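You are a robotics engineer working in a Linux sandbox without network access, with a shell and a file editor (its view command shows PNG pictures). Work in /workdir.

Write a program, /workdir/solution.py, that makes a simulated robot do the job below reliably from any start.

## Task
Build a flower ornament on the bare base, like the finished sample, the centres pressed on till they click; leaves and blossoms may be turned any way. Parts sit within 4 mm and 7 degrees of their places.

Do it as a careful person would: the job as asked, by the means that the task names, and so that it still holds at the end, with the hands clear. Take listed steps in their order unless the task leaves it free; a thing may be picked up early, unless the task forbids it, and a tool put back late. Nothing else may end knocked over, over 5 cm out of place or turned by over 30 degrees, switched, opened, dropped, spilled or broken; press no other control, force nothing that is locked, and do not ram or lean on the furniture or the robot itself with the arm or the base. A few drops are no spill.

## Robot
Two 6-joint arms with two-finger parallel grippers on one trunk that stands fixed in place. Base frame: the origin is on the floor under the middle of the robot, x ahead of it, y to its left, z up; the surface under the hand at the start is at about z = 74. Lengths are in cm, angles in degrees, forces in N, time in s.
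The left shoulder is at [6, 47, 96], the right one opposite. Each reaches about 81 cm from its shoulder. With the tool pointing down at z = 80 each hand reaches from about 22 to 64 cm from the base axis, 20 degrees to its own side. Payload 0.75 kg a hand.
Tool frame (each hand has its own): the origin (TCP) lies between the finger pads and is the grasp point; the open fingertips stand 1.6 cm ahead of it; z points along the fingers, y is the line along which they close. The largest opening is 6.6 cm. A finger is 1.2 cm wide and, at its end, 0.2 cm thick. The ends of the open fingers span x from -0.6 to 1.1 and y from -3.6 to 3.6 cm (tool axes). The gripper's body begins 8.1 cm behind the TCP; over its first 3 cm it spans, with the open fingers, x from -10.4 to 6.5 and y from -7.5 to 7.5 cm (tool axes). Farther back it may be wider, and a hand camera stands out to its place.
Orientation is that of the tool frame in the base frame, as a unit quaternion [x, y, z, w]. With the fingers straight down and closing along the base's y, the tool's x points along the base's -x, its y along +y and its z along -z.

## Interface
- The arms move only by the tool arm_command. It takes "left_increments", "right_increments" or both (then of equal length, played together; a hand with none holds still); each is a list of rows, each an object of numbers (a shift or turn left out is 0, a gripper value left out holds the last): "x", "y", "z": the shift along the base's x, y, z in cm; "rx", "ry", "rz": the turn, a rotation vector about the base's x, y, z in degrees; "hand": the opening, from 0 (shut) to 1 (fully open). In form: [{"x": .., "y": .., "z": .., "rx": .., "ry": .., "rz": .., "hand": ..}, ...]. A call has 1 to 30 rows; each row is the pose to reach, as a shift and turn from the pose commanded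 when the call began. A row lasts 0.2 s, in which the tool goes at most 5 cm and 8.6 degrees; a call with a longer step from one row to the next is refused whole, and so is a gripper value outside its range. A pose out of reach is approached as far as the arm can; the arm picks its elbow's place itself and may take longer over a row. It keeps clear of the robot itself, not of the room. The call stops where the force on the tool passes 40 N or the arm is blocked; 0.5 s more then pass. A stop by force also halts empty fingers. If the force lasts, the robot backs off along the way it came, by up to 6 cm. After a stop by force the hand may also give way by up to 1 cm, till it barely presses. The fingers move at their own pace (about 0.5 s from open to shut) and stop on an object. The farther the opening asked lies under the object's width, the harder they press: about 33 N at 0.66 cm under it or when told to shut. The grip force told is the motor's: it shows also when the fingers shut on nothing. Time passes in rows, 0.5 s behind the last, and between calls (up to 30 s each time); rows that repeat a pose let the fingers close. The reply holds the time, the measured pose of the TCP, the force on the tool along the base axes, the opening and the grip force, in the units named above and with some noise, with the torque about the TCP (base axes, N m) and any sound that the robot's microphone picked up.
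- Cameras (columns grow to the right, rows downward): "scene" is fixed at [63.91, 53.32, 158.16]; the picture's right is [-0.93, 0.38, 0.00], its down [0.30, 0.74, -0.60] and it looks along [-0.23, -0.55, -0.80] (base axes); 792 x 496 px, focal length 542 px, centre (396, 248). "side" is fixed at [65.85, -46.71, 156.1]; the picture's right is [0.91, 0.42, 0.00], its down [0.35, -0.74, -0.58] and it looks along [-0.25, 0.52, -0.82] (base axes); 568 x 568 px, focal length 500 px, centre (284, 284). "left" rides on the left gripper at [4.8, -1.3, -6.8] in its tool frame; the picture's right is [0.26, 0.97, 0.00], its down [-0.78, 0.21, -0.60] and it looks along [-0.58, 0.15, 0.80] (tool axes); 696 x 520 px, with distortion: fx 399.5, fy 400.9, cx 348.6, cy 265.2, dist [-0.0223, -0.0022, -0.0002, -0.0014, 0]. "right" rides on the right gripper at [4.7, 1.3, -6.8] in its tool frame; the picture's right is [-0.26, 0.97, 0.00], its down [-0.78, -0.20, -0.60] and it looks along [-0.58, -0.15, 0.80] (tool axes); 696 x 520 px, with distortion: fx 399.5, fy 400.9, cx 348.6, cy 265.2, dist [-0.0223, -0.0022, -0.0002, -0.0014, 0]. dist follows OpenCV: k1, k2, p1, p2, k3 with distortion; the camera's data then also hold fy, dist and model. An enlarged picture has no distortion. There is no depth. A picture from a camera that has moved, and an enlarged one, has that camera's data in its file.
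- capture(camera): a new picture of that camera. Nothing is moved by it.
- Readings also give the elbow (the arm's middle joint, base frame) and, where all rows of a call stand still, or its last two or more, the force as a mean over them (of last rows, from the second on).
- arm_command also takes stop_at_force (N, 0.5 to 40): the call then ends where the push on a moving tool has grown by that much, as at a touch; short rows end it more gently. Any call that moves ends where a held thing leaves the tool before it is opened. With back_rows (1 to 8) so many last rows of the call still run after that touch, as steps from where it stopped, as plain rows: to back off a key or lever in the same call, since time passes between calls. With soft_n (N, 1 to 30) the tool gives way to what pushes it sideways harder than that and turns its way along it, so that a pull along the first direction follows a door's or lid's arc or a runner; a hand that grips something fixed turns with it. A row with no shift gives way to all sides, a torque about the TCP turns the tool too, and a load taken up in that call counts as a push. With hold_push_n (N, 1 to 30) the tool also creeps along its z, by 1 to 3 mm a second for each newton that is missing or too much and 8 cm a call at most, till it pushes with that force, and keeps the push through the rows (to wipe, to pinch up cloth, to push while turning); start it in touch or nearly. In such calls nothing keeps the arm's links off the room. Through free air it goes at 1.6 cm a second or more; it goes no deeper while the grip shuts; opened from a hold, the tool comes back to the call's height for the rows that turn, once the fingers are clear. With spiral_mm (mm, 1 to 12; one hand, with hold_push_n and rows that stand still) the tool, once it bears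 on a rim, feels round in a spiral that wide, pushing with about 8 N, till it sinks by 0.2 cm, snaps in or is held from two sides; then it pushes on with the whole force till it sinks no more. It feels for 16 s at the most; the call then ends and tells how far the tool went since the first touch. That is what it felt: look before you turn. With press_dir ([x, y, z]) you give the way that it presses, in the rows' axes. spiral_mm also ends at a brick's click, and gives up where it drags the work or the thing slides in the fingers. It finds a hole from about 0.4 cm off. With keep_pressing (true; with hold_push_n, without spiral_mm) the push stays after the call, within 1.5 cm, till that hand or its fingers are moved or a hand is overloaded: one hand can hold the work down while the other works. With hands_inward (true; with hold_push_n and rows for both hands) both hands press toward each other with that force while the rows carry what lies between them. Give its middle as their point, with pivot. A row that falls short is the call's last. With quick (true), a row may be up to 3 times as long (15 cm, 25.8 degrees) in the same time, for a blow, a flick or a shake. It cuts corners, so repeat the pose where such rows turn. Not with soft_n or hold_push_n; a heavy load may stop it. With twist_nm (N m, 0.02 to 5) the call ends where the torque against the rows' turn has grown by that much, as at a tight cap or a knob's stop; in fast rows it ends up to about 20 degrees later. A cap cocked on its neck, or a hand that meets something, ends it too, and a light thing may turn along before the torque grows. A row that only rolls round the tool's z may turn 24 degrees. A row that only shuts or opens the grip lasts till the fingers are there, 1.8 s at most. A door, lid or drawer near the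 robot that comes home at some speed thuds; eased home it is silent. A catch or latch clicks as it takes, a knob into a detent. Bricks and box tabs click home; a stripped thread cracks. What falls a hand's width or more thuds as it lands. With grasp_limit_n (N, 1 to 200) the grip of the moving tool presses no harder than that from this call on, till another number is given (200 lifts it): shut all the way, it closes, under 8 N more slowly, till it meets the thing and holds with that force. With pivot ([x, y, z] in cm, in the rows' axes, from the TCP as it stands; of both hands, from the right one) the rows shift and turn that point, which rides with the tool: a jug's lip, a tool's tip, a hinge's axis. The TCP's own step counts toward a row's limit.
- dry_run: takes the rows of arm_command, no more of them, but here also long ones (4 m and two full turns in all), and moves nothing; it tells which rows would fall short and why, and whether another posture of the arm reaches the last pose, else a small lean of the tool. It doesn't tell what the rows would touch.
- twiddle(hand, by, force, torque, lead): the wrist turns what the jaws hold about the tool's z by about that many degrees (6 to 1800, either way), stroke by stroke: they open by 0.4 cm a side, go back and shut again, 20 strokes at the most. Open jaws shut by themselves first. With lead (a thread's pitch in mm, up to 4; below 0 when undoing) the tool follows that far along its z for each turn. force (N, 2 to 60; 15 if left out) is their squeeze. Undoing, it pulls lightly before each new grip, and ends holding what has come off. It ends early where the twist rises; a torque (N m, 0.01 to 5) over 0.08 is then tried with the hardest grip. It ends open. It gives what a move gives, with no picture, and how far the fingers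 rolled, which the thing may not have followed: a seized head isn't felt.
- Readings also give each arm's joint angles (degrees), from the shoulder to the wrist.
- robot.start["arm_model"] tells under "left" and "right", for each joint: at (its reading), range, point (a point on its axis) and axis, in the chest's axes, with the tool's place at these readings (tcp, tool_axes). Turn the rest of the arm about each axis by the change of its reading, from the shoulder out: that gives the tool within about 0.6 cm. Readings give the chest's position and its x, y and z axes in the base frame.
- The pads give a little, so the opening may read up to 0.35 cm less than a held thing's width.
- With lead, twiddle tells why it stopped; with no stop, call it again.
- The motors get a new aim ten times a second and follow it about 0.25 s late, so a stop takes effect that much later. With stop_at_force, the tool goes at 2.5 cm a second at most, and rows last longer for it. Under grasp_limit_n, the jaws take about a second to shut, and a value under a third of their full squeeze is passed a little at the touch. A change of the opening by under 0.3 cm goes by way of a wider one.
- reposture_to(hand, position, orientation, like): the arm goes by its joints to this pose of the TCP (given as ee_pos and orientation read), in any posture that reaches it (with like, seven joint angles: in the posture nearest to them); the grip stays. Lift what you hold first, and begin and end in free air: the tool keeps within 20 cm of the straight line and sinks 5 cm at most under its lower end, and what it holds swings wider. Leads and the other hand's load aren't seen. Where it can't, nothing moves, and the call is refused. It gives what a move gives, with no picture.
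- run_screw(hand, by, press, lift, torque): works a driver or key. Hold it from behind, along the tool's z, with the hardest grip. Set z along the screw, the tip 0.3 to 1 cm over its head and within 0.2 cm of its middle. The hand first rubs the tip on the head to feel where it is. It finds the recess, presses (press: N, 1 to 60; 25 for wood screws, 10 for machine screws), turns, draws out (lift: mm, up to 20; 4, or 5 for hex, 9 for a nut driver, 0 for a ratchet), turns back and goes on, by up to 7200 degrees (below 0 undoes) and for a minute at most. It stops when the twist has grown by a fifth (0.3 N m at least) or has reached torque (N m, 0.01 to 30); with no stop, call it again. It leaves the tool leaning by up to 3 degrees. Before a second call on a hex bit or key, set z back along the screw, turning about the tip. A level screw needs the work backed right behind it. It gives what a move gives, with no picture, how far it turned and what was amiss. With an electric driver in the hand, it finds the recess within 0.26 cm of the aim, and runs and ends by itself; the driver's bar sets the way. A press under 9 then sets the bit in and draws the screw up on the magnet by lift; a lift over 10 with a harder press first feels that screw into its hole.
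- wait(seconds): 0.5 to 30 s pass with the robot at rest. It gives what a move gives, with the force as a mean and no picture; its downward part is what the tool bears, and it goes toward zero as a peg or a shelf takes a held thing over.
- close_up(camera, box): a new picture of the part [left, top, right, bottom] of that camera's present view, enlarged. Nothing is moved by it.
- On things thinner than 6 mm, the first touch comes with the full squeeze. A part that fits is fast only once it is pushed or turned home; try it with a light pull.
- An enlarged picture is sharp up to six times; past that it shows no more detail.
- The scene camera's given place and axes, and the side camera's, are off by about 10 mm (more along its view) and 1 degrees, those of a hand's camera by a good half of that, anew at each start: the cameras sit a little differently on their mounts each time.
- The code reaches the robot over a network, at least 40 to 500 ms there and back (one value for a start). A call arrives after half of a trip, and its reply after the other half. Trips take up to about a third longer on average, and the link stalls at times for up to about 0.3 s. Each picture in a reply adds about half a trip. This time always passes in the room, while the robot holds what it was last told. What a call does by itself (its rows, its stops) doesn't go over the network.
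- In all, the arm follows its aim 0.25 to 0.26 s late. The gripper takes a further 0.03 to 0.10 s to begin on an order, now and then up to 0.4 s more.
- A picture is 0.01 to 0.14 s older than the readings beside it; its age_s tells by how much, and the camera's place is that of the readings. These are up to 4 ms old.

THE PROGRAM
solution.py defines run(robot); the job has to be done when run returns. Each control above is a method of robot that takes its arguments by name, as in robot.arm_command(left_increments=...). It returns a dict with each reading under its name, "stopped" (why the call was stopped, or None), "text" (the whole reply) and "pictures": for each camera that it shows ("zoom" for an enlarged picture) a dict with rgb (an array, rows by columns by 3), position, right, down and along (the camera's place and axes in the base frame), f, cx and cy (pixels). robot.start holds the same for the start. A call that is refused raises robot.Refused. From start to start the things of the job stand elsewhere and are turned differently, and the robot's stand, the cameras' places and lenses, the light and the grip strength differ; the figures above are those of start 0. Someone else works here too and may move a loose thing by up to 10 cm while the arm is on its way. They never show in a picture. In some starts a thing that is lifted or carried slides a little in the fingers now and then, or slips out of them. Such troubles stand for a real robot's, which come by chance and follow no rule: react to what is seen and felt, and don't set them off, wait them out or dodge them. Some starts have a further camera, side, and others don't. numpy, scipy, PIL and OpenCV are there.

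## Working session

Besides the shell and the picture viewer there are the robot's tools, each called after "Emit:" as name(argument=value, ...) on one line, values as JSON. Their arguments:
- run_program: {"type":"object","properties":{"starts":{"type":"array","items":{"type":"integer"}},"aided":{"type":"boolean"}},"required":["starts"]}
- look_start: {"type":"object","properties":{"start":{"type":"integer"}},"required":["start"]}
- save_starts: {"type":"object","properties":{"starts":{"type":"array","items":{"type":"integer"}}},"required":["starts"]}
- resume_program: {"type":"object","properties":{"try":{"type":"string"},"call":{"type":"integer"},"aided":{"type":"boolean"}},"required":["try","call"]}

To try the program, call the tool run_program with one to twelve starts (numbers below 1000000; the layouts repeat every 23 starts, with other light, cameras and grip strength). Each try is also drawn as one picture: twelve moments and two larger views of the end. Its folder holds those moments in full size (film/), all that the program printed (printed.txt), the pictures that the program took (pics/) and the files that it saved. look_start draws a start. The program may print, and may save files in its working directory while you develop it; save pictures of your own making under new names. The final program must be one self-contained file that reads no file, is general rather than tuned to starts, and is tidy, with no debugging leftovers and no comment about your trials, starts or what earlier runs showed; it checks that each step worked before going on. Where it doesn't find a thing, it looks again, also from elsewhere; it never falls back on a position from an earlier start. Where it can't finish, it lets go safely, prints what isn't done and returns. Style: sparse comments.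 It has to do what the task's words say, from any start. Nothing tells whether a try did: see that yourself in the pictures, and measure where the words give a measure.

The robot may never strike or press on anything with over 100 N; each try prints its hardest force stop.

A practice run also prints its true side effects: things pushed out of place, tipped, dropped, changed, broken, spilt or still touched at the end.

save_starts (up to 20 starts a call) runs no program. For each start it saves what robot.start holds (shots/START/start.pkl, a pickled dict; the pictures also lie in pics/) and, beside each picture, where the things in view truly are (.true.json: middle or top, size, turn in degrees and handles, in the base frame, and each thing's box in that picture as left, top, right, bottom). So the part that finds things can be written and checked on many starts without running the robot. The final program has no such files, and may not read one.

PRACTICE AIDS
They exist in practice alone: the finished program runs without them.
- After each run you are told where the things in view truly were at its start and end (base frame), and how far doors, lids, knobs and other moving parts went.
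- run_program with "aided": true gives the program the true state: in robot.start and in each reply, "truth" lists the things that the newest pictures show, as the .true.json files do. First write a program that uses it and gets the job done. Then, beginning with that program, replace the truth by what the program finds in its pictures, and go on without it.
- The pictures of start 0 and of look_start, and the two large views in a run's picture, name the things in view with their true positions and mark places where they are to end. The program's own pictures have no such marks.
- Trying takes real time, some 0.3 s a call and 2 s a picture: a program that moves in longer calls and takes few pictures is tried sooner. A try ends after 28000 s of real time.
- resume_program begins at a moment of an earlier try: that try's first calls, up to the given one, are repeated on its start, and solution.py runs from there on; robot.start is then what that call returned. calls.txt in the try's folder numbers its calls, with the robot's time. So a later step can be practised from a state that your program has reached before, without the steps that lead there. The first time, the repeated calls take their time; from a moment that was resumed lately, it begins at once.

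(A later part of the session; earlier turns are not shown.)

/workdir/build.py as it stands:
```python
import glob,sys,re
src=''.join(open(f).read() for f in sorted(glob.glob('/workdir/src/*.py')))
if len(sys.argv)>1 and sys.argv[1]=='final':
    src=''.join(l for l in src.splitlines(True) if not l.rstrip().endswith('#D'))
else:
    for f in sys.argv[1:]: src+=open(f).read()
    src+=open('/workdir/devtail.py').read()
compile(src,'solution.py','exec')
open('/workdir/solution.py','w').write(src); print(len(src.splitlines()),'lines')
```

View /workdir/runs/032_start111/film.png

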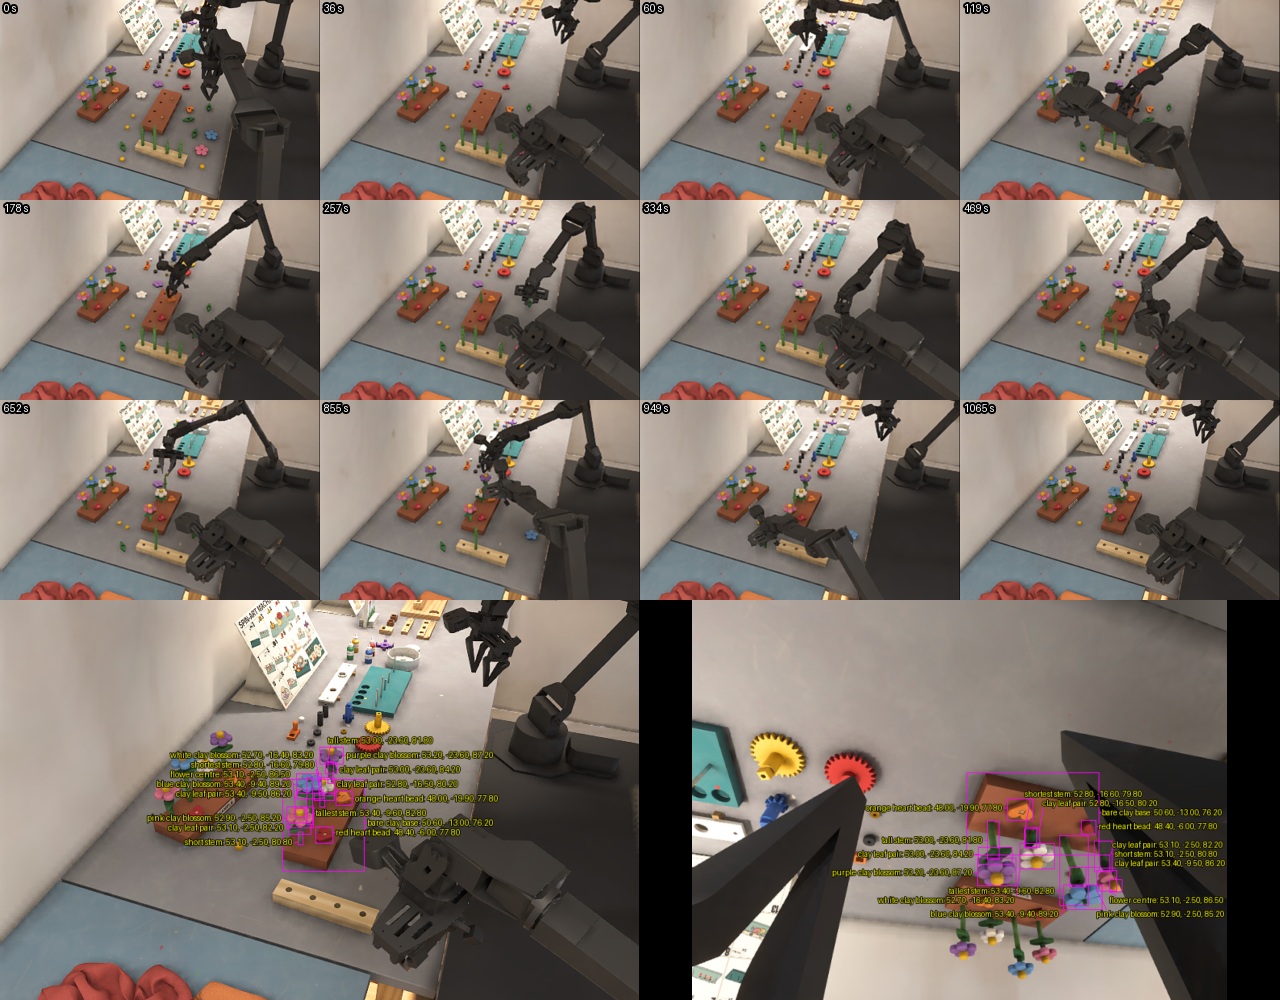

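View /workdir/runs/032_start126/film.png

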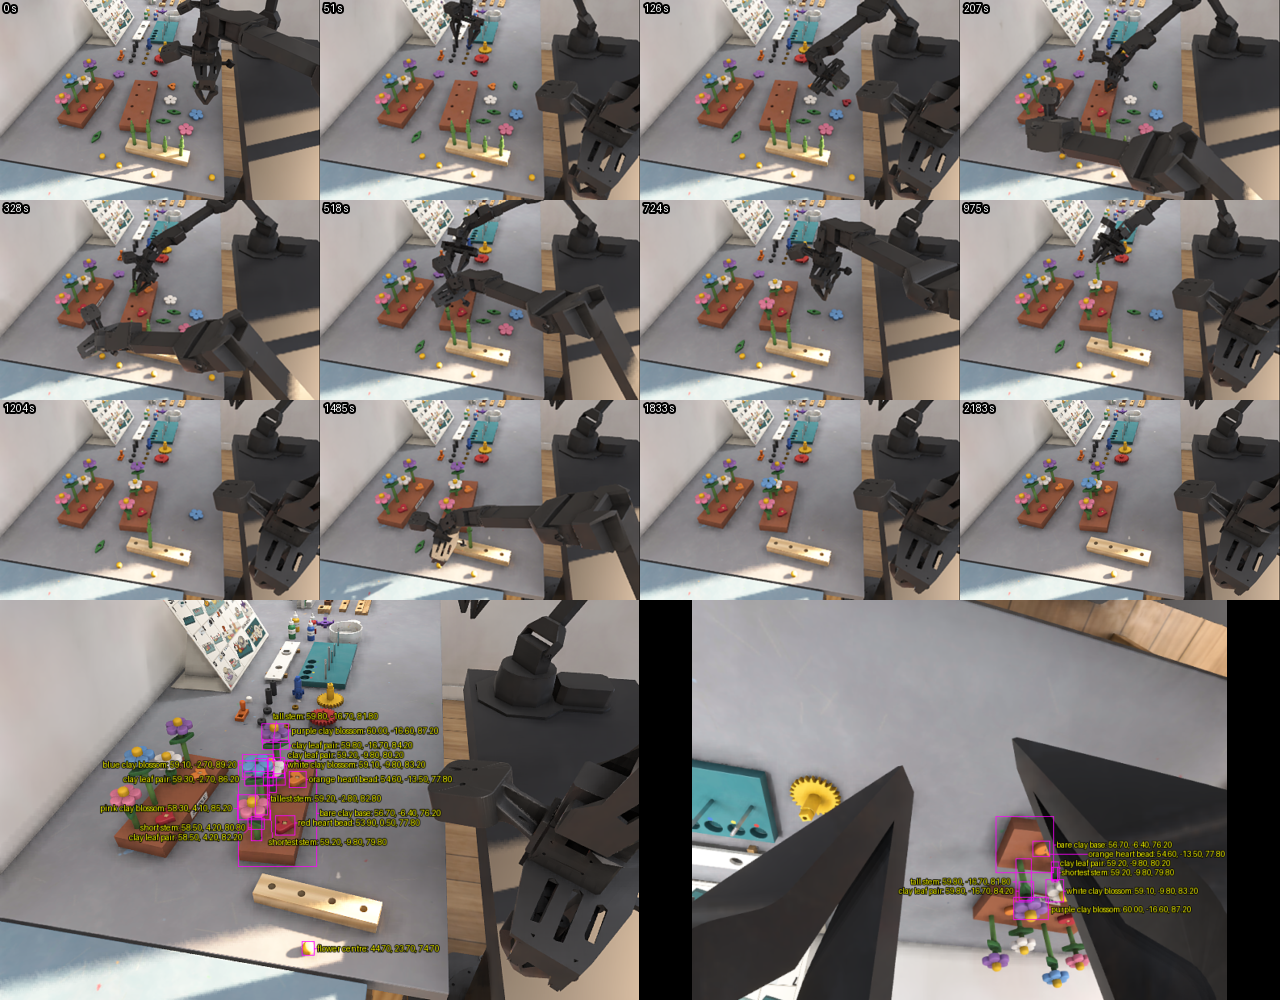

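View /workdir/runs/032_start113/film.png

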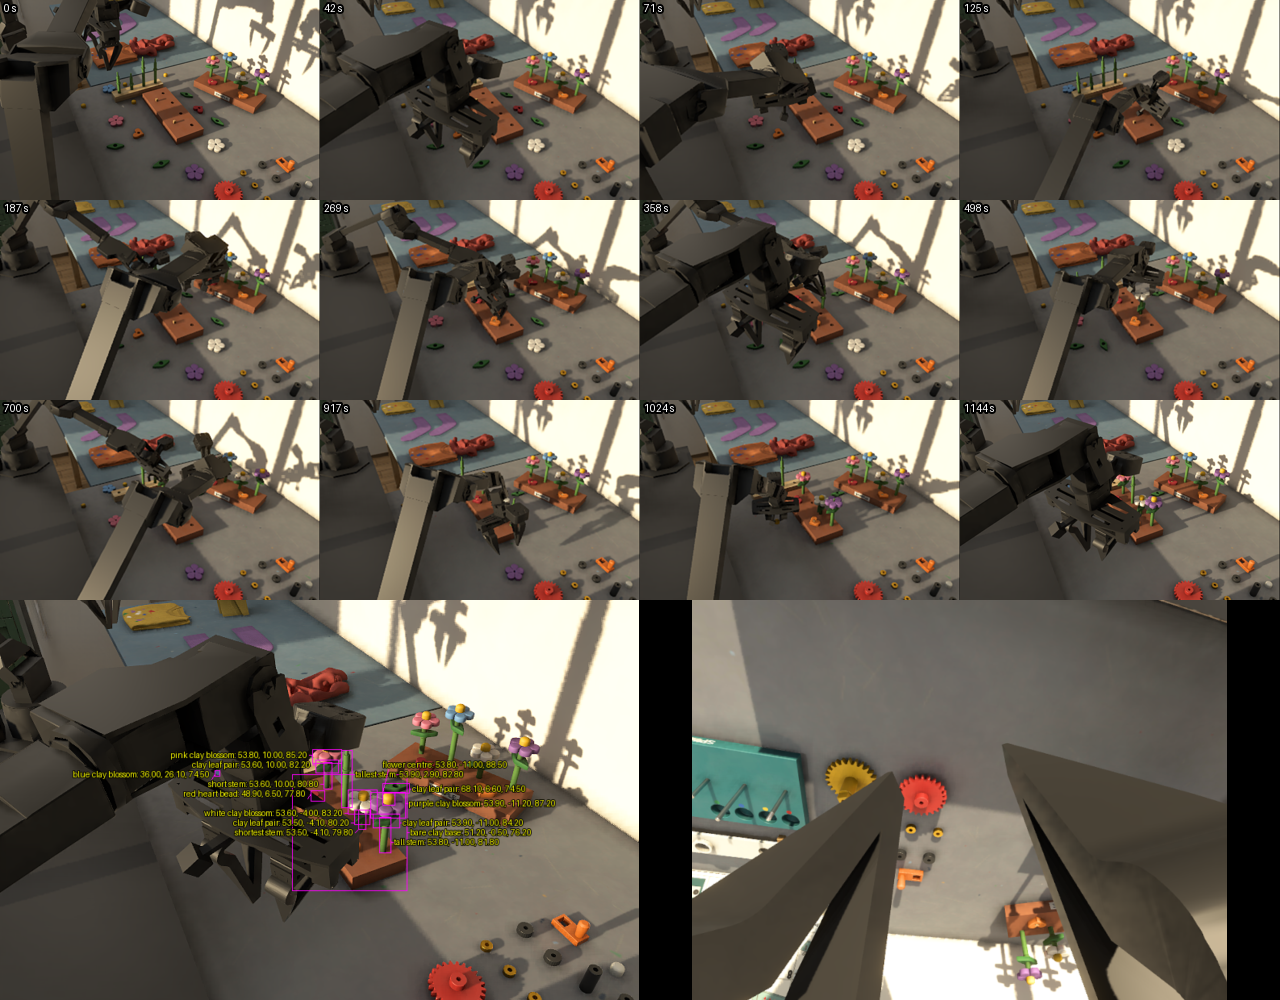

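```bash
cd /workdir && cat > e62.py <<'E'


_forget, _misses = forget, []
def forget(bench, part, why, fell=True):
    _misses.extend([1] * (not fell))
    if len(_misses) > 3: raise KeyError("enough misses")
    return _forget(bench, part, why, fell)
E
python3 build.py e62.py
```

```text
2635 lines
```

Emit:
run_program(starts=[111,113,126,99])

```text
start 111: the program ran to its end; ended at 1054 s after 614 calls; force stops 0; side effects: none; picture: runs/033_start111/film.png
truly, at the start (base frame, cm): bare clay base middle [50.7, -13.0, 76.2], turned -92.0 degrees; short stem middle [35.2, 12.0, 80.7], turned -94.0 degrees; clay leaf pair middle [59.8, 12.8, 74.5], turned -48.0 degrees; pink clay blossom middle [27.9, 3.7, 74.5], turned -80.0 degrees; tallest stem middle [46.0, 11.3, 82.7], turned -94.0 degrees; clay leaf pair middle [30.2, -23.8, 74.5], turned -84.0 degrees; blue clay blossom middle [25.6, -6.0, 74.5], turned -80.0 degrees; shortest stem middle [40.6, 11.7, 79.7], turned -94.0 degrees; clay leaf pair middle [32.8, -4.5, 74.5], turned 86.0 degrees; white clay blossom middle [65.0, -21.6, 74.5], turned 145.0 degrees; tall stem middle [51.3, 11.0, 81.7], turned -94.0 degrees; clay leaf pair middle [37.6, -12.2, 74.5], turned -145.0 degrees; purple clay blossom middle [60.1, -33.3, 74.5], turned 93.0 degrees; red heart bead middle [44.5, -35.6, 74.6], turned -112.0 degrees; orange heart bead middle [39.1, -19.0, 74.6], turned 75.0 degrees; flower centre middle [57.2, 18.9, 74.7], turned -107.0 degrees
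truly, at the end (base frame, cm): bare clay base middle [50.6, -13.0, 76.2], turned -91.0 degrees; short stem middle [53.2, -2.6, 80.8], turned -111.0 degrees; clay leaf pair middle [53.4, -9.5, 86.2], turned 19.0 degrees; pink clay blossom middle [53.0, -2.6, 85.2], turned -137.0 degrees; tallest stem middle [53.4, -9.5, 82.8], turned -167.0 degrees; clay leaf pair middle [52.8, -16.5, 80.2], turned -2.0 degrees; blue clay blossom middle [53.4, -9.3, 89.2], turned 91.0 degrees; shortest stem middle [52.8, -16.5, 79.8], turned -74.0 degrees; clay leaf pair middle [53.0, -23.5, 84.2], turned -44.0 degrees; white clay blossom middle [52.7, -16.3, 83.2], turned 114.0 degrees; tall stem middle [53.0, -23.6, 81.8], turned 153.0 degrees; clay leaf pair middle [53.1, -2.5, 82.2], turned 57.0 degrees; purple clay blossom middle [53.2, -23.5, 87.2], turned 19.0 degrees; red heart bead middle [48.4, -5.9, 77.8], turned -91.0 degrees; orange heart bead middle [48.0, -19.9, 77.8], turned -91.0 degrees; flower centre middle [53.0, -23.6, 88.5], turned 147.0 degrees
Trying again: the right arm was stopped: stopped in row 8 (right hand): the held thing left the tool; the commanded pose is now the measured one.
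Trying again: the yellow centre lies otherwise than planned.
The ornament is finished.

start 113: the program ran to its end; ended at 1273 s after 690 calls; force stops 0; side effects: none; picture: runs/033_start113/film.png
truly, at the start (base frame, cm): bare clay base middle [51.3, -0.5, 76.2], turned -90.0 degrees; short stem middle [38.1, 18.6, 80.7], turned -89.0 degrees; clay leaf pair middle [63.4, 7.9, 74.5], turned 126.0 degrees; pink clay blossom middle [31.7, 5.4, 74.5], turned 148.0 degrees; tallest stem middle [48.9, 18.7, 82.7], turned -89.0 degrees; clay leaf pair middle [37.8, -19.6, 74.5], turned -1.0 degrees; blue clay blossom middle [36.0, 26.1, 74.5], turned -18.0 degrees; shortest stem middle [43.5, 18.6, 79.7], turned -89.0 degrees; clay leaf pair middle [27.5, -6.4, 74.5], turned 158.0 degrees; white clay blossom middle [57.7, -20.6, 74.5], turned 34.0 degrees; tall stem middle [54.3, 18.8, 81.7], turned -89.0 degrees; clay leaf pair middle [65.0, -11.2, 74.5], turned -72.0 degrees; purple clay blossom middle [45.1, -26.9, 74.5], turned -157.0 degrees; red heart bead middle [63.1, -2.3, 74.6], turned 104.0 degrees; orange heart bead middle [36.8, -4.6, 74.6], turned 51.0 degrees; flower centre middle [23.3, 19.4, 74.7], turned -111.0 degrees
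truly, at the end (base frame, cm): bare clay base middle [51.1, -0.5, 76.2], turned -90.0 degrees; short stem middle [53.4, 10.0, 80.8], turned 26.0 degrees; clay leaf pair middle [53.5, 10.0, 82.2], turned 136.0 degrees; pink clay blossom middle [53.6, 10.1, 85.2], turned 22.0 degrees; tallest stem middle [53.8, 3.0, 82.8], turned 155.0 degrees; clay leaf pair middle [53.3, -4.0, 80.2], turned -147.0 degrees; blue clay blossom middle [53.9, 3.1, 89.2], turned 66.0 degrees; shortest stem middle [53.4, -4.0, 79.8], turned 140.0 degrees; clay leaf pair middle [53.8, 3.0, 86.2], turned 48.0 degrees; white clay blossom middle [53.5, -3.9, 83.2], turned 42.0 degrees; tall stem middle [53.8, -11.0, 81.8], turned -36.0 degrees; clay leaf pair middle [53.8, -11.0, 84.2], turned 177.0 degrees; purple clay blossom middle [53.8, -11.1, 87.2], turned -60.0 degrees; red heart bead middle [48.7, 6.5, 77.8], turned -91.0 degrees; orange heart bead middle [48.7, -7.5, 77.8], turned -90.0 degrees; flower centre middle [53.8, -11.0, 88.5], turned -36.0 degrees
Trying again: the left arm was stopped: stopped in row 4 (left hand): the held thing left the tool; the commanded pose is now the measured one.
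Trying again: the green leaf lies otherwise than planned.
The ornament is finished.

start 126: the program ran to its end; ended at 879 s after 528 calls; force stops 0; side effects: none; picture: runs/033_start126/film.png
truly, at the start (base frame, cm): bare clay base middle [56.7, -6.4, 76.2], turned -87.0 degrees; short stem middle [37.1, 16.5, 80.7], turned -96.0 degrees; clay leaf pair middle [68.7, 12.5, 74.5], turned -104.0 degrees; pink clay blossom middle [36.7, 3.4, 74.5], turned -85.0 degrees; tallest stem middle [47.9, 15.5, 82.7], turned -96.0 degrees; clay leaf pair middle [45.8, 0.7, 74.5], turned 8.0 degrees; blue clay blossom middle [33.5, -5.1, 74.5], turned -57.0 degrees; shortest stem middle [42.5, 16.0, 79.7], turned -96.0 degrees; clay leaf pair middle [42.4, -4.9, 74.5], turned -2.0 degrees; white clay blossom middle [44.8, -11.7, 74.5], turned 137.0 degrees; tall stem middle [53.3, 14.9, 81.7], turned -96.0 degrees; clay leaf pair middle [35.1, -23.8, 74.5], turned 105.0 degrees; purple clay blossom middle [73.1, -26.6, 74.5], turned 12.0 degrees; red heart bead middle [56.0, -30.1, 74.6], turned 89.0 degrees; orange heart bead middle [45.9, -21.2, 74.6], turned 91.0 degrees; flower centre middle [44.7, 23.7, 74.7], turned 87.0 degrees
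truly, at the end (base frame, cm): bare clay base middle [56.6, -6.3, 76.2], turned -87.0 degrees; short stem middle [58.4, 4.3, 80.8], turned 146.0 degrees; clay leaf pair middle [65.9, 16.4, 74.5], turned -103.0 degrees; pink clay blossom middle [58.2, 4.1, 85.2], turned -147.0 degrees; tallest stem middle [47.5, 15.2, 82.7], turned -97.0 degrees; clay leaf pair middle [58.4, 4.3, 82.2], turned -33.0 degrees; blue clay blossom middle [33.5, -5.1, 74.5], turned -57.0 degrees; shortest stem middle [59.1, -9.7, 79.8], turned -140.0 degrees; clay leaf pair middle [59.9, -16.6, 84.2], turned 29.0 degrees; white clay blossom middle [59.0, -9.8, 83.2], turned -146.0 degrees; tall stem middle [59.9, -16.7, 81.8], turned -115.0 degrees; clay leaf pair middle [59.2, -9.7, 80.2], turned -146.0 degrees; purple clay blossom middle [60.1, -16.7, 87.2], turned 11.0 degrees; red heart bead middle [53.8, 0.5, 77.8], turned -87.0 degrees; orange heart bead middle [54.6, -13.5, 77.8], turned -86.0 degrees; flower centre middle [44.7, 23.7, 74.7], turned 87.0 degrees
Trying again: the yellow centre is not where it was taken to be.
Trying again: the yellow centre is not in the fingers.
Trying again: the green leaf is not where it was taken to be.
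Trying again: the yellow centre is not where it was taken to be.
128, in take
    approach(bench, arm, part, inside, opening_for(width))
    ~~~~~~~~^^^^^^^^^^^^^^^^^^^^^^^^^^^^^^^^^^^^^^^^^^^^^^
  File "solution.py", line 2116, in approach
    matches = locate(bench, arm, part, 2.5)
  File "solution.py", line 2050, in locate
    raise forget(bench, part, "is not where it was taken to be", fell=False)
          ~~~~~~^^^^^^^^^^^^^^^^^^^^^^^^^^^^^^^^^^^^^^^^^^^^^^^^^^^^^^^^^^^^
  File "solution.py", line 2592, in forget
    if len(_misses) > 3: raise KeyError("enough misses")
                         ^^^^^^^^^^^^^^^^^^^^^^^^^^^^^^^
KeyError: 'enough misses'

start 99: the program ran to its end; ended at 1163 s after 632 calls; force stops 0; side effects: none; picture: runs/033_start99/film.png
truly, at the start (base frame, cm): bare clay base middle [52.6, -12.4, 76.2], turned -89.0 degrees; short stem middle [34.9, 10.2, 80.7], turned -93.0 degrees; clay leaf pair middle [63.0, -6.0, 74.5], turned 114.0 degrees; pink clay blossom middle [41.3, -0.1, 74.5], turned -30.0 degrees; tallest stem middle [45.7, 9.7, 82.7], turned -93.0 degrees; clay leaf pair middle [32.0, -6.5, 74.5], turned -140.0 degrees; blue clay blossom middle [31.0, -28.1, 74.5], turned -83.0 degrees; shortest stem middle [40.3, 10.0, 79.7], turned -93.0 degrees; clay leaf pair middle [45.6, 17.2, 74.5], turned 71.0 degrees; white clay blossom middle [67.9, -20.5, 74.5], turned 136.0 degrees; tall stem middle [51.1, 9.4, 81.7], turned -93.0 degrees; clay leaf pair middle [40.6, -12.2, 74.5], turned 108.0 degrees; purple clay blossom middle [41.6, -24.3, 74.5], turned 170.0 degrees; red heart bead middle [45.1, -37.2, 74.6], turned 60.0 degrees; orange heart bead middle [32.9, -18.5, 74.6], turned -73.0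 degrees; flower centre middle [63.7, 11.1, 74.7], turned 10.0 degrees
truly, at the end (base frame, cm): bare clay base middle [52.6, -12.4, 76.2], turned -89.0 degrees; short stem middle [54.7, -1.8, 80.8], turned -127.0 degrees; clay leaf pair middle [55.2, -8.8, 86.2], turned -141.0 degrees; pink clay blossom middle [54.7, -2.0, 85.2], turned -65.0 degrees; tallest stem middle [55.2, -8.9, 82.8], turned -122.0 degrees; clay leaf pair middle [55.6, -22.8, 84.2], turned 156.0 degrees; blue clay blossom middle [55.4, -8.7, 89.2], turned 30.0 degrees; shortest stem middle [55.0, -15.8, 79.8], turned -85.0 degrees; clay leaf pair middle [54.6, -1.9, 82.2], turned 144.0 degrees; white clay blossom middle [55.1, -15.7, 83.2], turned 68.0 degrees; tall stem middle [55.6, -22.8, 81.8], turned 146.0 degrees; clay leaf pair middle [55.0, -15.8, 80.2], turned 165.0 degrees; purple clay blossom middle [55.7, -22.9, 87.2], turned -17.0 degrees; red heart bead middle [50.1, -5.4, 77.8], turned -89.0 degrees; orange heart bead middle [50.4, -19.4, 77.8], turned -88.0 degrees; flower centre middle [54.7, -1.8, 86.5], turned 29.0 degrees
Trying again: the green leaf is not where it was taken to be.
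Trying again: the yellow centre is not in the fingers.
The ornament is finished.
```

```bash
cd /workdir; for s in 111 113 126 99; do echo == $s; grep -E "MOVE|FAILED|NO WAY|  !|askew|hooked|dragged" runs/033_start$s/log.txt | grep -v "heard: a snap" | grep -B1 -A2 -E "FAILED|NO WAY|drag|to \[" | cut -c1-190; done
```

```text
== 111
[70 117] MOVE the orange heart [ 38.89 -19.31  74.  ] -0.05 right (90, np.float64(0.64), -0.0) 19 to the orange heart
[94 158] MOVE the yellow centre [62.45 -6.18 74.04] -3.04 right (36, 0.0, 0.0) 32 to [43.  4. 74.]
[108 188] MOVE the 9.6 cm stem [40.68 11.33 74.83] -0.36 right (84, 0.0, 0.0) 38 to the 9.6 cm stem
[135 229] MOVE the green leaf [ 30.11 -24.06  74.01] -0.01 right (0, 0.0, 0.0) 26 to the leaf on the 9.6 cm stem
--
[397 668]   ! short [-7.26  7.95 -0.56  0.66 -0.14  1.41] [  7.5  42.3  62.   24.4  73.7 -74.6]
[397 668] FAILED the right arm was stopped: stopped in row 8 (right hand): the held thing left the tool; the commanded pose is now the measured one
[402 676] MOVE the purple blossom [ 58.38 -28.93  73.99] -0.76 right (144, 0.57, 0.0) 32 to the blossom on the 13.6 cm stem
[428 716] MOVE the yellow centre [57.35 18.49 73.99] -2.21 left (312, 0.0, 0.0) 26 to [37.  0. 74.]
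[441 745] MOVE the yellow centre [37.04 -0.14 74.  ] -0.01 right (96, 0.0, 0.0) 26 to the centre on the 13.6 cm stem
[460 781]   ! right None heard: snap 1.77
[465 785] MOVE the yellow centre [62.13  1.54 74.04] -4.73 left (300, 0.0, 0.0) 48 to [37.  0. 74.]
[467 794] FAILED the yellow centre lies otherwise than planned
[467 794] MOVE the yellow centre [62.59  1.64 74.03] -4.18 left (300, 0.0, 0.0) 51 to [30.  0. 74.]
[483 824] MOVE the 15.6 cm stem [46.08 10.98 74.84] -0.31 right (60, 0.0, 0.0) 47 to the 15.6 cm stem
[512 873] MOVE the green leaf [59.95 12.38 73.99] -2.41 left (14, 0.0, -0.15) 26 to [25.  5. 74.]
[528 908] MOVE the green leaf [25.37  4.53 74.  ] -0.04 right (0, 0.0, 0.0) 26 to the leaf on the 15.6 cm stem
[557 958] MOVE the blue blossom [25.63 -6.12 74.01] -0.01 right (216, 0.57, 0.0) 26 to the blossom on the 15.6 cm stem
== 113
[46 73] MOVE drag the red heart [62.5  -2.21 73.97] -3.15 right -66.02 42 [ 0.29 -1.98 -0.  ]
[54 102]   hooked [-0.17 -0.03 -0.09] [-5.7 -4.6  1.3]
[55 105]   dragged [ 0.36 -0.58 -0.09] [5.7 6.1 0. ]
[57 107] MOVE the red heart [62.39 -4.09 73.96] -4.20 right (-90, np.float64(-0.64), -0.0) 42 to [ 34. -12.  74.]
[71 138] MOVE the red heart [ 34.37 -11.88  74.  ] -0.23 left (90, np.float64(0.64), -0.0) 32 to the red heart
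[98 186] MOVE the orange heart [36.27 -4.58 74.  ] -0.04 right (90, np.float64(0.64), -0.0) 19 to the orange heart
[122 231] MOVE the green leaf [62.95  7.99 73.99] -3.83 left (40, 0.0, -1.3) 37 to [24.  1. 74.]
[136 257]   ! left stopped in row 4 (left hand): the held thing left the tool; the commanded pose is now the measured one stopped in row 4 (left hand): the held thing left the tool; the comm
[136 257]   ! short [-3.36 -0.7  -3.48  0.02 -0.03 -0.01] [ 37.1  64.8  46.  -21.2  36.4  44.5]
[136 257] FAILED the left arm was stopped: stopped in row 4 (left hand): the held thing left the tool; the commanded pose is now the measured one
[140 266] MOVE the green leaf [ 64.58 -11.29  74.  ] -3.72 right (90, 0.0, -1.5) 32 to [ 36. -10.  74.]
[157 314] MOVE drag the green leaf [63.86  7.26 74.01] -2.30 left 23.32 38 [-1.51  3.16 -0.  ]
[159 322] FAILED the green leaf lies otherwise than planned
[159 322] MOVE drag the green leaf [63.42  7.36 73.69] -4.60 left 21.42 44 [-1.65  1.14 -0.  ]
[170 339]   hooked [-0.05  0.23 -0.3 ] [-4.6  5.1  1.2]
[171 342]   dragged [-0.06  0.04 -0.  ] [ 4.8 -3.8 -0.7]
[173 344] MOVE the green leaf [61.77  8.41 73.63] -4.92 left (27, 0.0, -0.7) 39 to [24.  1. 74.]
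[189 385] MOVE the 9.6 cm stem [43.22 18.63 74.79] -0.31 left (84, 0.0, 0.0) 47 to the 9.6 cm stem
[222 446] MOVE the green leaf [ 37.36 -19.74  74.  ] -0.11 right (180, 0.0, 0.0) 32 to the leaf on the 9.6 cm stem
--
[508 936] MOVE the purple blossom [ 44.85 -27.14  74.02] -0.02 right (288, 0.57, 0.0) 26 to the blossom on the 13.6 cm stem
[533 976] MOVE the yellow centre [23.03 19.37 73.99] -2.21 left (156, 0.0, 0.0) 26 to [37.  0. 74.]
[546 1009] MOVE the yellow centre [37.09 -0.22 74.  ] -0.01 right (300, 0.0, 0.0) 26 to the centre on the 13.6 cm stem
[567 1052]   ! right None heard: snap 1.76
== 126
[56 64] MOVE the red heart [ 55.99 -30.53  73.96] -2.56 right (-138, np.float64(0.39), -0.0) 19 to [ 30. -13.  74.]
[70 108] MOVE the red heart [ 29.99 -12.95  74.  ] -0.56 right (138, np.float64(-0.39), -0.0) 37 to the red heart
[96 155] MOVE the orange heart [ 46.   -21.68  74.01] -0.01 right (90, np.float64(0.64), -0.0) 26 to the orange heart
[122 199] MOVE drag the green leaf [69.29 11.96 73.99] -2.43 left -116.11 46 [-2.58  4.28 -0.  ]
[129 213]   hooked [-0.05  0.1  -0.29] [-4.3  1.5  1.5]
[130 217]   dragged [ 0.12  0.55 -0.17] [ 5.1 -3.  -0.4]
[132 219] MOVE the 9.6 cm stem [43.16 15.61 74.82] -0.97 right (72, 0.0, 0.0) 72 to the 9.6 cm stem
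[157 260] MOVE the green leaf [ 35.33 -24.02  73.98] -0.14 right (0, 0.0, 0.0) 32 to the leaf on the 9.6 cm stem
--
[209 349] MOVE the yellow centre [ 63.52 -39.22  74.  ] -0.20 right (348, 0.0, 0.0) 32 to the centre on the 9.6 cm stem
[211 357] FAILED the yellow centre is not where it was taken to be
[227 365] MOVE the yellow centre [27.46 21.43 73.99] -2.04 right (84, 0.0, 0.0) 42 to the centre on the 9.6 cm stem
[240 396] FAILED the yellow centre is not in the fingers
[243 401] MOVE the yellow centre [27.38 21.66 73.99] -2.96 right (96, 0.0, 0.0) 48 to the centre on the 9.6 cm stem
[267 445]   ! right None heard: snap 1.75
--
[299 492] MOVE the green leaf [46.19  0.38 73.98] -0.77 left (0, 0.0, 0.0) 37 to the leaf on the 11.6 cm stem
[303 501] FAILED the green leaf is not where it was taken to be
[307 510] MOVE the green leaf [42.83  6.8  74.03] -0.80 left (0, 0.0, 0.0) 37 to the leaf on the 11.6 cm stem
[334 553] MOVE the pink blossom [37.08  3.51 74.01] -0.58 left (36, -0.57, 0.0) 37 to the blossom on the 11.6 cm stem
[360 591] MOVE the yellow centre [45.42 23.41 74.  ] -0.56 left (204, 0.0, 0.0) 37 to the centre on the 11.6 cm stem
[362 599] FAILED the yellow centre is not where it was taken to be
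[421 691] MOVE the yellow centre [63.98 19.73 73.99] -0.65 left (312, 0.0, 0.0) 37 to the centre on the 11.6 cm stem
[442 725]   ! left None heard: snap 1.78
== 99
[70 129] MOVE the orange heart [ 33.2  -18.17  74.  ] -0.29 right (-138, np.float64(0.39), -0.0) 26 to the orange heart
[93 168] MOVE drag the green leaf [63.09 -5.83 73.99] -4.23 right 101.68 38 [ 0.2  -1.99 -0.  ]
[97 179] FAILED the green leaf is not where it was taken to be
[100 187] MOVE the white blossom [ 68.14 -20.51  73.97] -2.70 right (36, -0.57, 0.0) 32 to [33.  2. 74.]
[113 218] MOVE the 9.6 cm stem [40.47 10.02 74.79] -0.26 right (84, 0.0, 0.0) 38 to the 9.6 cm stem
[138 259] MOVE the green leaf [ 40.73 -11.93  73.98] -0.01 right (0, 0.0, 0.0) 26 to the leaf on the 9.6 cm stem
--
[303 558] MOVE the yellow centre [63.71 11.26 73.99] -0.71 left (312, 0.0, 0.0) 42 to the centre on the 11.6 cm stem
[315 581] FAILED the yellow centre is not in the fingers
[318 589] MOVE the yellow centre [63.48 12.03 74.  ] -1.40 left (300, 0.0, 0.0) 42 to the centre on the 11.6 cm stem
[340 630]   ! left None heard: snap 1.76
--
[401 736] MOVE the purple blossom [ 41.94 -24.01  74.01] -0.02 right (144, 0.57, 0.0) 26 to the blossom on the 13.6 cm stem
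[428 785] MOVE the yellow centre [58.98 19.31 73.98] -2.21 left (300, 0.0, 0.0) 26 to [37.  0. 74.]
[441 818] MOVE the yellow centre [37.18 -0.19 74.  ] -0.01 right (84, 0.0, 0.0) 26 to the centre on the 13.6 cm stem
[465 868]   ! right None heard: snap 1.79
[472 875] MOVE drag the green leaf [62.74  2.11 74.01] -1.42 left 5.06 54 [ 0.73  4.95 -0.  ]
[483 894]   hooked [-0.34  0.15 -0.63] [-2.   1.   1.6]
[484 898]   dragged [ 0.37  0.44 -0.28] [ 4.7 -2.9 -1. ]
[486 900] MOVE the 15.6 cm stem [45.84  9.79 74.78] -0.25 right (48, 0.0, 0.0) 47 to the 15.6 cm stem
[513 944] MOVE the green leaf [62.7   6.8  73.97] -3.25 left (14, 0.0, -0.15) 37 to [25.  5. 74.]
[530 980] MOVE the green leaf [25.29  4.85 74.  ] -0.13 right (0, 0.0, 0.0) 26 to the leaf on the 15.6 cm stem
[558 1033] MOVE the blue blossom [ 31.19 -27.61  74.02] -0.12 right (288, 0.57, 0.0) 32 to the blossom on the 15.6 cm stem
[588 1084] MOVE the yellow centre [57.35  6.11 74.  ] -2.63 left (324, 0.0, 0.0) 26 to [37.  0. 74.]
[602 1114] MOVE the yellow centre [37.09 -0.46 74.  ] -0.04 right (108, 0.0, 0.0) 26 to the centre on the 15.6 cm stem
[626 1153]   ! right None heard: snap 1.77
```

```bash
cd /workdir && sed -n '/^\[209 /,/^\[262 /p' runs/033_start126/log.txt | grep -v spot | cut -c1-220 | head -30; echo; sed -n '/^\[360 /,/^\[421 /p' runs/033_start126/log.txt | cut -c1-200 | grep -vE "spot.* 0\.[0-2][0-9]$" | head -50; ls runs/033_start126/dbg | awk -F_ '$1>=209 && $1<=262 || $1>=360 && $1<=421 || $1>=490' | tr '\n' ' '; cat mont.py
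```

```text
[209 349]   inspect 0.97 18.47 0.04 lean [-0.72  0.56] [-0.33  0.47] [ 0.94 18.47  1.   14.6 ]
[209 349] MOVE the yellow centre [ 63.52 -39.22  74.  ] -0.20 right (348, 0.0, 0.0) 32 to the centre on the 9.6 cm stem
[211 357]   locate centre [ 63.36 -39.13  73.98] 0.00 0.49 6.55 0.10 lean 0.01 anchor [-0.16 -0.01 -0.23]
[211 357] FAILED the yellow centre is not where it was taken to be
[227 365] MOVE the yellow centre [27.46 21.43 73.99] -2.04 right (84, 0.0, 0.0) 42 to the centre on the 9.6 cm stem
[229 380]   locate centre [27.51 21.58 73.99] -0.00 1.00 6.26 1.00 lean 0.02 anchor [-0.02  0.   -0.04]
[231 384]   locate centre [27.5  21.57 73.99] -0.00 1.00 6.48 1.00 lean 0.07 anchor [-0.02  0.   -0.04]
[238 392]   at part [-0.16 -0.1  -2.15]
[240 396] FAILED the yellow centre is not in the fingers
[243 401] MOVE the yellow centre [27.38 21.66 73.99] -2.96 right (96, 0.0, 0.0) 48 to the centre on the 9.6 cm stem
[245 414]   locate centre [27.55 21.71 73.9 ] -0.01 1.00 6.22 1.00 lean 3.23 anchor [-0.01  0.02 -0.01]
[247 417]   locate centre [27.54 21.66 73.92] 0.00 1.00 6.45 1.00 lean 3.34 anchor [-0.01  0.02 -0.  ]
[253 425]   at part [-0.14 -0.09 -0.03]
[256 428]   hold 1.75 [ 0.01  0.05  0.12 -0.73 -0.07  0.1 ] [0.97]
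[258 433]   hold 1.75 [-0.    0.01 -0.01 -0.4  -0.05 -0.13] [0.95]
[259 433]   sight right [0.98 4.41] 4.30 [0.97 0.   0.9 ] [ 2.01  0.   10.7 ] True off [-0.16  0.06  2.83] hand [ 0.   -0.   -0.   -0.28 -0.04 -0.09] lean [-0.21 -0.65]
[260 433]   sight scene [1.   4.05] 4.05 [1.   0.88 1.  ] [ 4.26  9.68 16.88] True off [-0.08 -0.07  2.87] hand [-0.01 -0.04  0.01 -0.18  0.32 -0.44] lean [-0.3   0.39]
[261 436]   dip 0.65 [-0.13  0.11  0.79] trim [ 0.01 -0.15 -0.12] [ 0.7 -0.2  1.1]
[262 436]   sight right [0.98 4.4 ] 4.32 [0.97 0.   0.84] [ 2.01  0.   12.7 ] True off [-0.15  0.18  1.58] hand [ 0.    0.01 -0.01 -0.38 -0.14 -0.21] lean [-0.36  0.44]

[360 591]   inspect 1.00 17.77 0.05 lean [ 0.04 -0.9 ] [-0.07 -0.07] [ 0.99 17.77  1.   17.36]
[360 591] MOVE the yellow centre [45.42 23.41 74.  ] -0.56 left (204, 0.0, 0.0) 37 to the centre on the 11.6 cm stem
[362 599]   locate centre [45.2  23.12 73.99] 0.00 0.69 6.39 0.00 lean 0.01 anchor [-0.11 -0.02 -0.2 ]
[362 599] FAILED the yellow centre is not where it was taken to be
[364 603]   spot the yellow centre [45.41 23.43 74.7 ] -0.00 0.01 16.56 0.75
[365 603]   spot the yellow centre [46.15 22.3  75.13] -60.36 86.62 12.64 0.58
[365 603]   spot the yellow centre [38.46 15.1  78.37] -58.05 90.78 13.10 0.33
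[366 603]   spot the yellow centre [45.41 23.42 74.7 ] 0.00 0.01 16.42 0.74
[367 603]   spot the yellow centre [46.15 22.27 75.13] -60.79 87.09 11.98 0.56
[367 603]   spot the yellow centre [44.2  13.76 77.46] -0.44 88.70 12.70 0.32
[369 603]   spot the yellow centre [46.1  22.3  75.19] -65.80 87.64 10.51 0.51
[369 603]   spot the yellow centre [38.47 15.12 78.38] -57.89 91.46 10.90 0.33
[369 603]   spot the yellow centre [44.13 13.8  77.4 ] 0.99 88.65 11.13 0.37
[369 603]   spot the yellow centre [22.81  2.82 74.69] 0.00 0.01 10.84 0.35
[371 603]   spot the yellow centre [38.38 15.08 78.38] -58.32 86.15 10.21 0.35
[374 603]   spot the yellow centre [ 63.12 -38.08  74.71] -0.00 0.01 17.09 0.56
[374 603]   spot the yellow centre [ 63.07 -42.95  74.7 ] -0.00 0.00 16.60 0.52
[374 603]   spot the yellow centre [ 63.14 -38.15  74.67] -0.00 0.01 17.08 0.56
[375 603]   spot the yellow centre [ 63.51 -39.21  74.7 ] 0.00 0.01 13.00 0.78
[416 691]   spot the yellow centre [45.63 23.56 74.56] -47.40 82.34 39.90 0.57
[417 691]   spot the yellow centre [46.17 22.36 75.08] -53.08 84.81 31.52 0.51
[418 691]   spot the yellow centre [ 63.06 -42.94  74.7 ] -0.00 0.01 27.44 0.46
[420 691]   spot the yellow centre [ 63.13 -38.14  74.67] -0.00 0.01 28.23 0.51
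[421 691]   spot the yellow centre [ 63.54 -39.19  74.7 ] 0.00 0.03 48.16 0.50
0209_065_inspect.jpg 0209_066_inspect.jpg 0211_067_locate.jpg 0223_068_confirm.jpg 0224_069_confirm.jpg 0225_070_confirm.jpg 0226_071_confirm.jpg 0227_072_confirm.jpg 0229_073_locate.jpg 0231_074_locate.jpg 0243_075_confirm.jpg 0245_076_locate.jpg 0247_077_locate.jpg 0256_078_hold.jpg 0258_079_hold.jpg 0259_080_sight.jpg 0260_081_sight.jpg 0262_082_sight.jpg 0360_123_inspect.jpg 0360_124_inspect.jpg 0362_125_locate.jpg 0416_126_confirm.jpg 0417_127_confirm.jpg 0418_128_confirm.jpg 0419_129_confirm.jpg 0420_130_confirm.jpg 0421_131_confirm.jpg 0490_160_sight.jpg 0492_161_sight.jpg 0493_162_sight.jpg 0494_163_sight.jpg 0502_164_inspect.jpg 0502_165_inspect.jpg 0504_166_locate.jpg 0506_167_locate.jpg 0511_168_hold.jpg 0513_169_hold.jpg 0514_170_sight.jpg 0515_171_sight.jpg 0517_172_sight.jpg 0518_173_sight.jpg 0526_174_inspect.jpg 0526_175_inspect.jpg 0528_176_locate.jpg import sys,cv2,numpy as np
def mont(files,out,cols=3,w=640,labels=None):
    ims=[]
    for i,f in enumerate(files):
        im=cv2.imread(f) if isinstance(f,str) else f
        if im is None: continue
        s=w/im.shape[1]; im=cv2.resize(im,None,fx=s,fy=s,interpolation=cv2.INTER_AREA if s<1 else cv2.INTER_CUBIC)
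        lab=labels[i] if labels else (f[-34:] if isinstance(f,str) else str(i))
        cv2.putText(im,lab,(4,14),0,0.45,(0,0,0),3);cv2.putText(im,lab,(4,14),0,0.45,(0,255,255),1)
        ims.append(im)
    h=max(i.shape[0] for i in ims)
    ims=[cv2.copyMakeBorder(i,0,h-i.shape[0],0,w-i.shape[1],0) for i in ims]
    while len(ims)%cols: ims.append(np.zeros_like(ims[0]))
    cv2.imwrite(out,np.vstack([np.hstack(ims[i:i+cols]) for i in range(0,len(ims),cols)]))
if __name__=='__main__':
    mont(sys.argv[4:],sys.argv[1],int(sys.argv[2]),int(sys.argv[3]))
```

```bash
cd /workdir && d=runs/033_start126/dbg; python3 mont.py o.png 3 620 $d/0211* $d/0231* $d/0362* $d/0416* $d/0421* $d/0528*; grep -hE "at part" runs/02[5-9]*/log.txt runs/030*/log.txt runs/033*/log.txt | python3 -c "
import sys,re,numpy as np
A=np.array([[float(x) for x in re.findall(r'-?\d+\.\d*',l.split('part')[1])] for l in sys.stdin]); print(len(A)); print(np.sort(A[:,2])[:25], np.sort(A[:,2])[-8:], np.sort(np.hypot(A[:,0],A[:,1]))[-15:])"; cat t60.py; python3 t60.py 033_start126 231 240
```

```text
910
[-2.15 -1.8  -1.64 -1.12 -0.44 -0.35 -0.33 -0.3  -0.3  -0.28 -0.28 -0.27
 -0.26 -0.26 -0.26 -0.22 -0.18 -0.17 -0.17 -0.17 -0.15 -0.15 -0.15 -0.15
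 -0.15] [0.3  0.3  0.31 0.33 0.35 0.35 0.44 0.65] [0.24758837 0.25       0.25079872 0.25238859 0.25298221 0.26570661
 0.27294688 0.27784888 0.28160256 0.29410882 0.29410882 0.32280025
 0.34       0.35805028 0.36619667]
import pickle,sys,numpy as np
f=open(sys.argv[1]+'/rec.pkl','rb'); pickle.load(f); i=0
a,b=int(sys.argv[2]),int(sys.argv[3])
while True:
    try: name,kw,r=pickle.load(f)
    except EOFError: break
    i+=1
    if a<=i<=b:
        print('---',i,name,{k:(len(v) if isinstance(v,list) and 'incr' in k else v) for k,v in kw.items()})
        for k,v in kw.items():
            if 'incr' in k:
                for row in v[::max(1,len(v)//10)]+v[-1:]: print('   ',{q:round(x,1) for q,x in row.items()})
        print('\n'.join(l for l in r['text'].splitlines() if not l.startswith(('chest','left_torque','right_torque')))[:1300] if name!='close_up' else '')Traceback (most recent call last):
  File "/workdir/t60.py", line 2, in <module>
    f=open(sys.argv[1]+'/rec.pkl','rb'); pickle.load(f); i=0
FileNotFoundError: [Errno 2] No such file or directory: '033_start126/rec.pkl'
```

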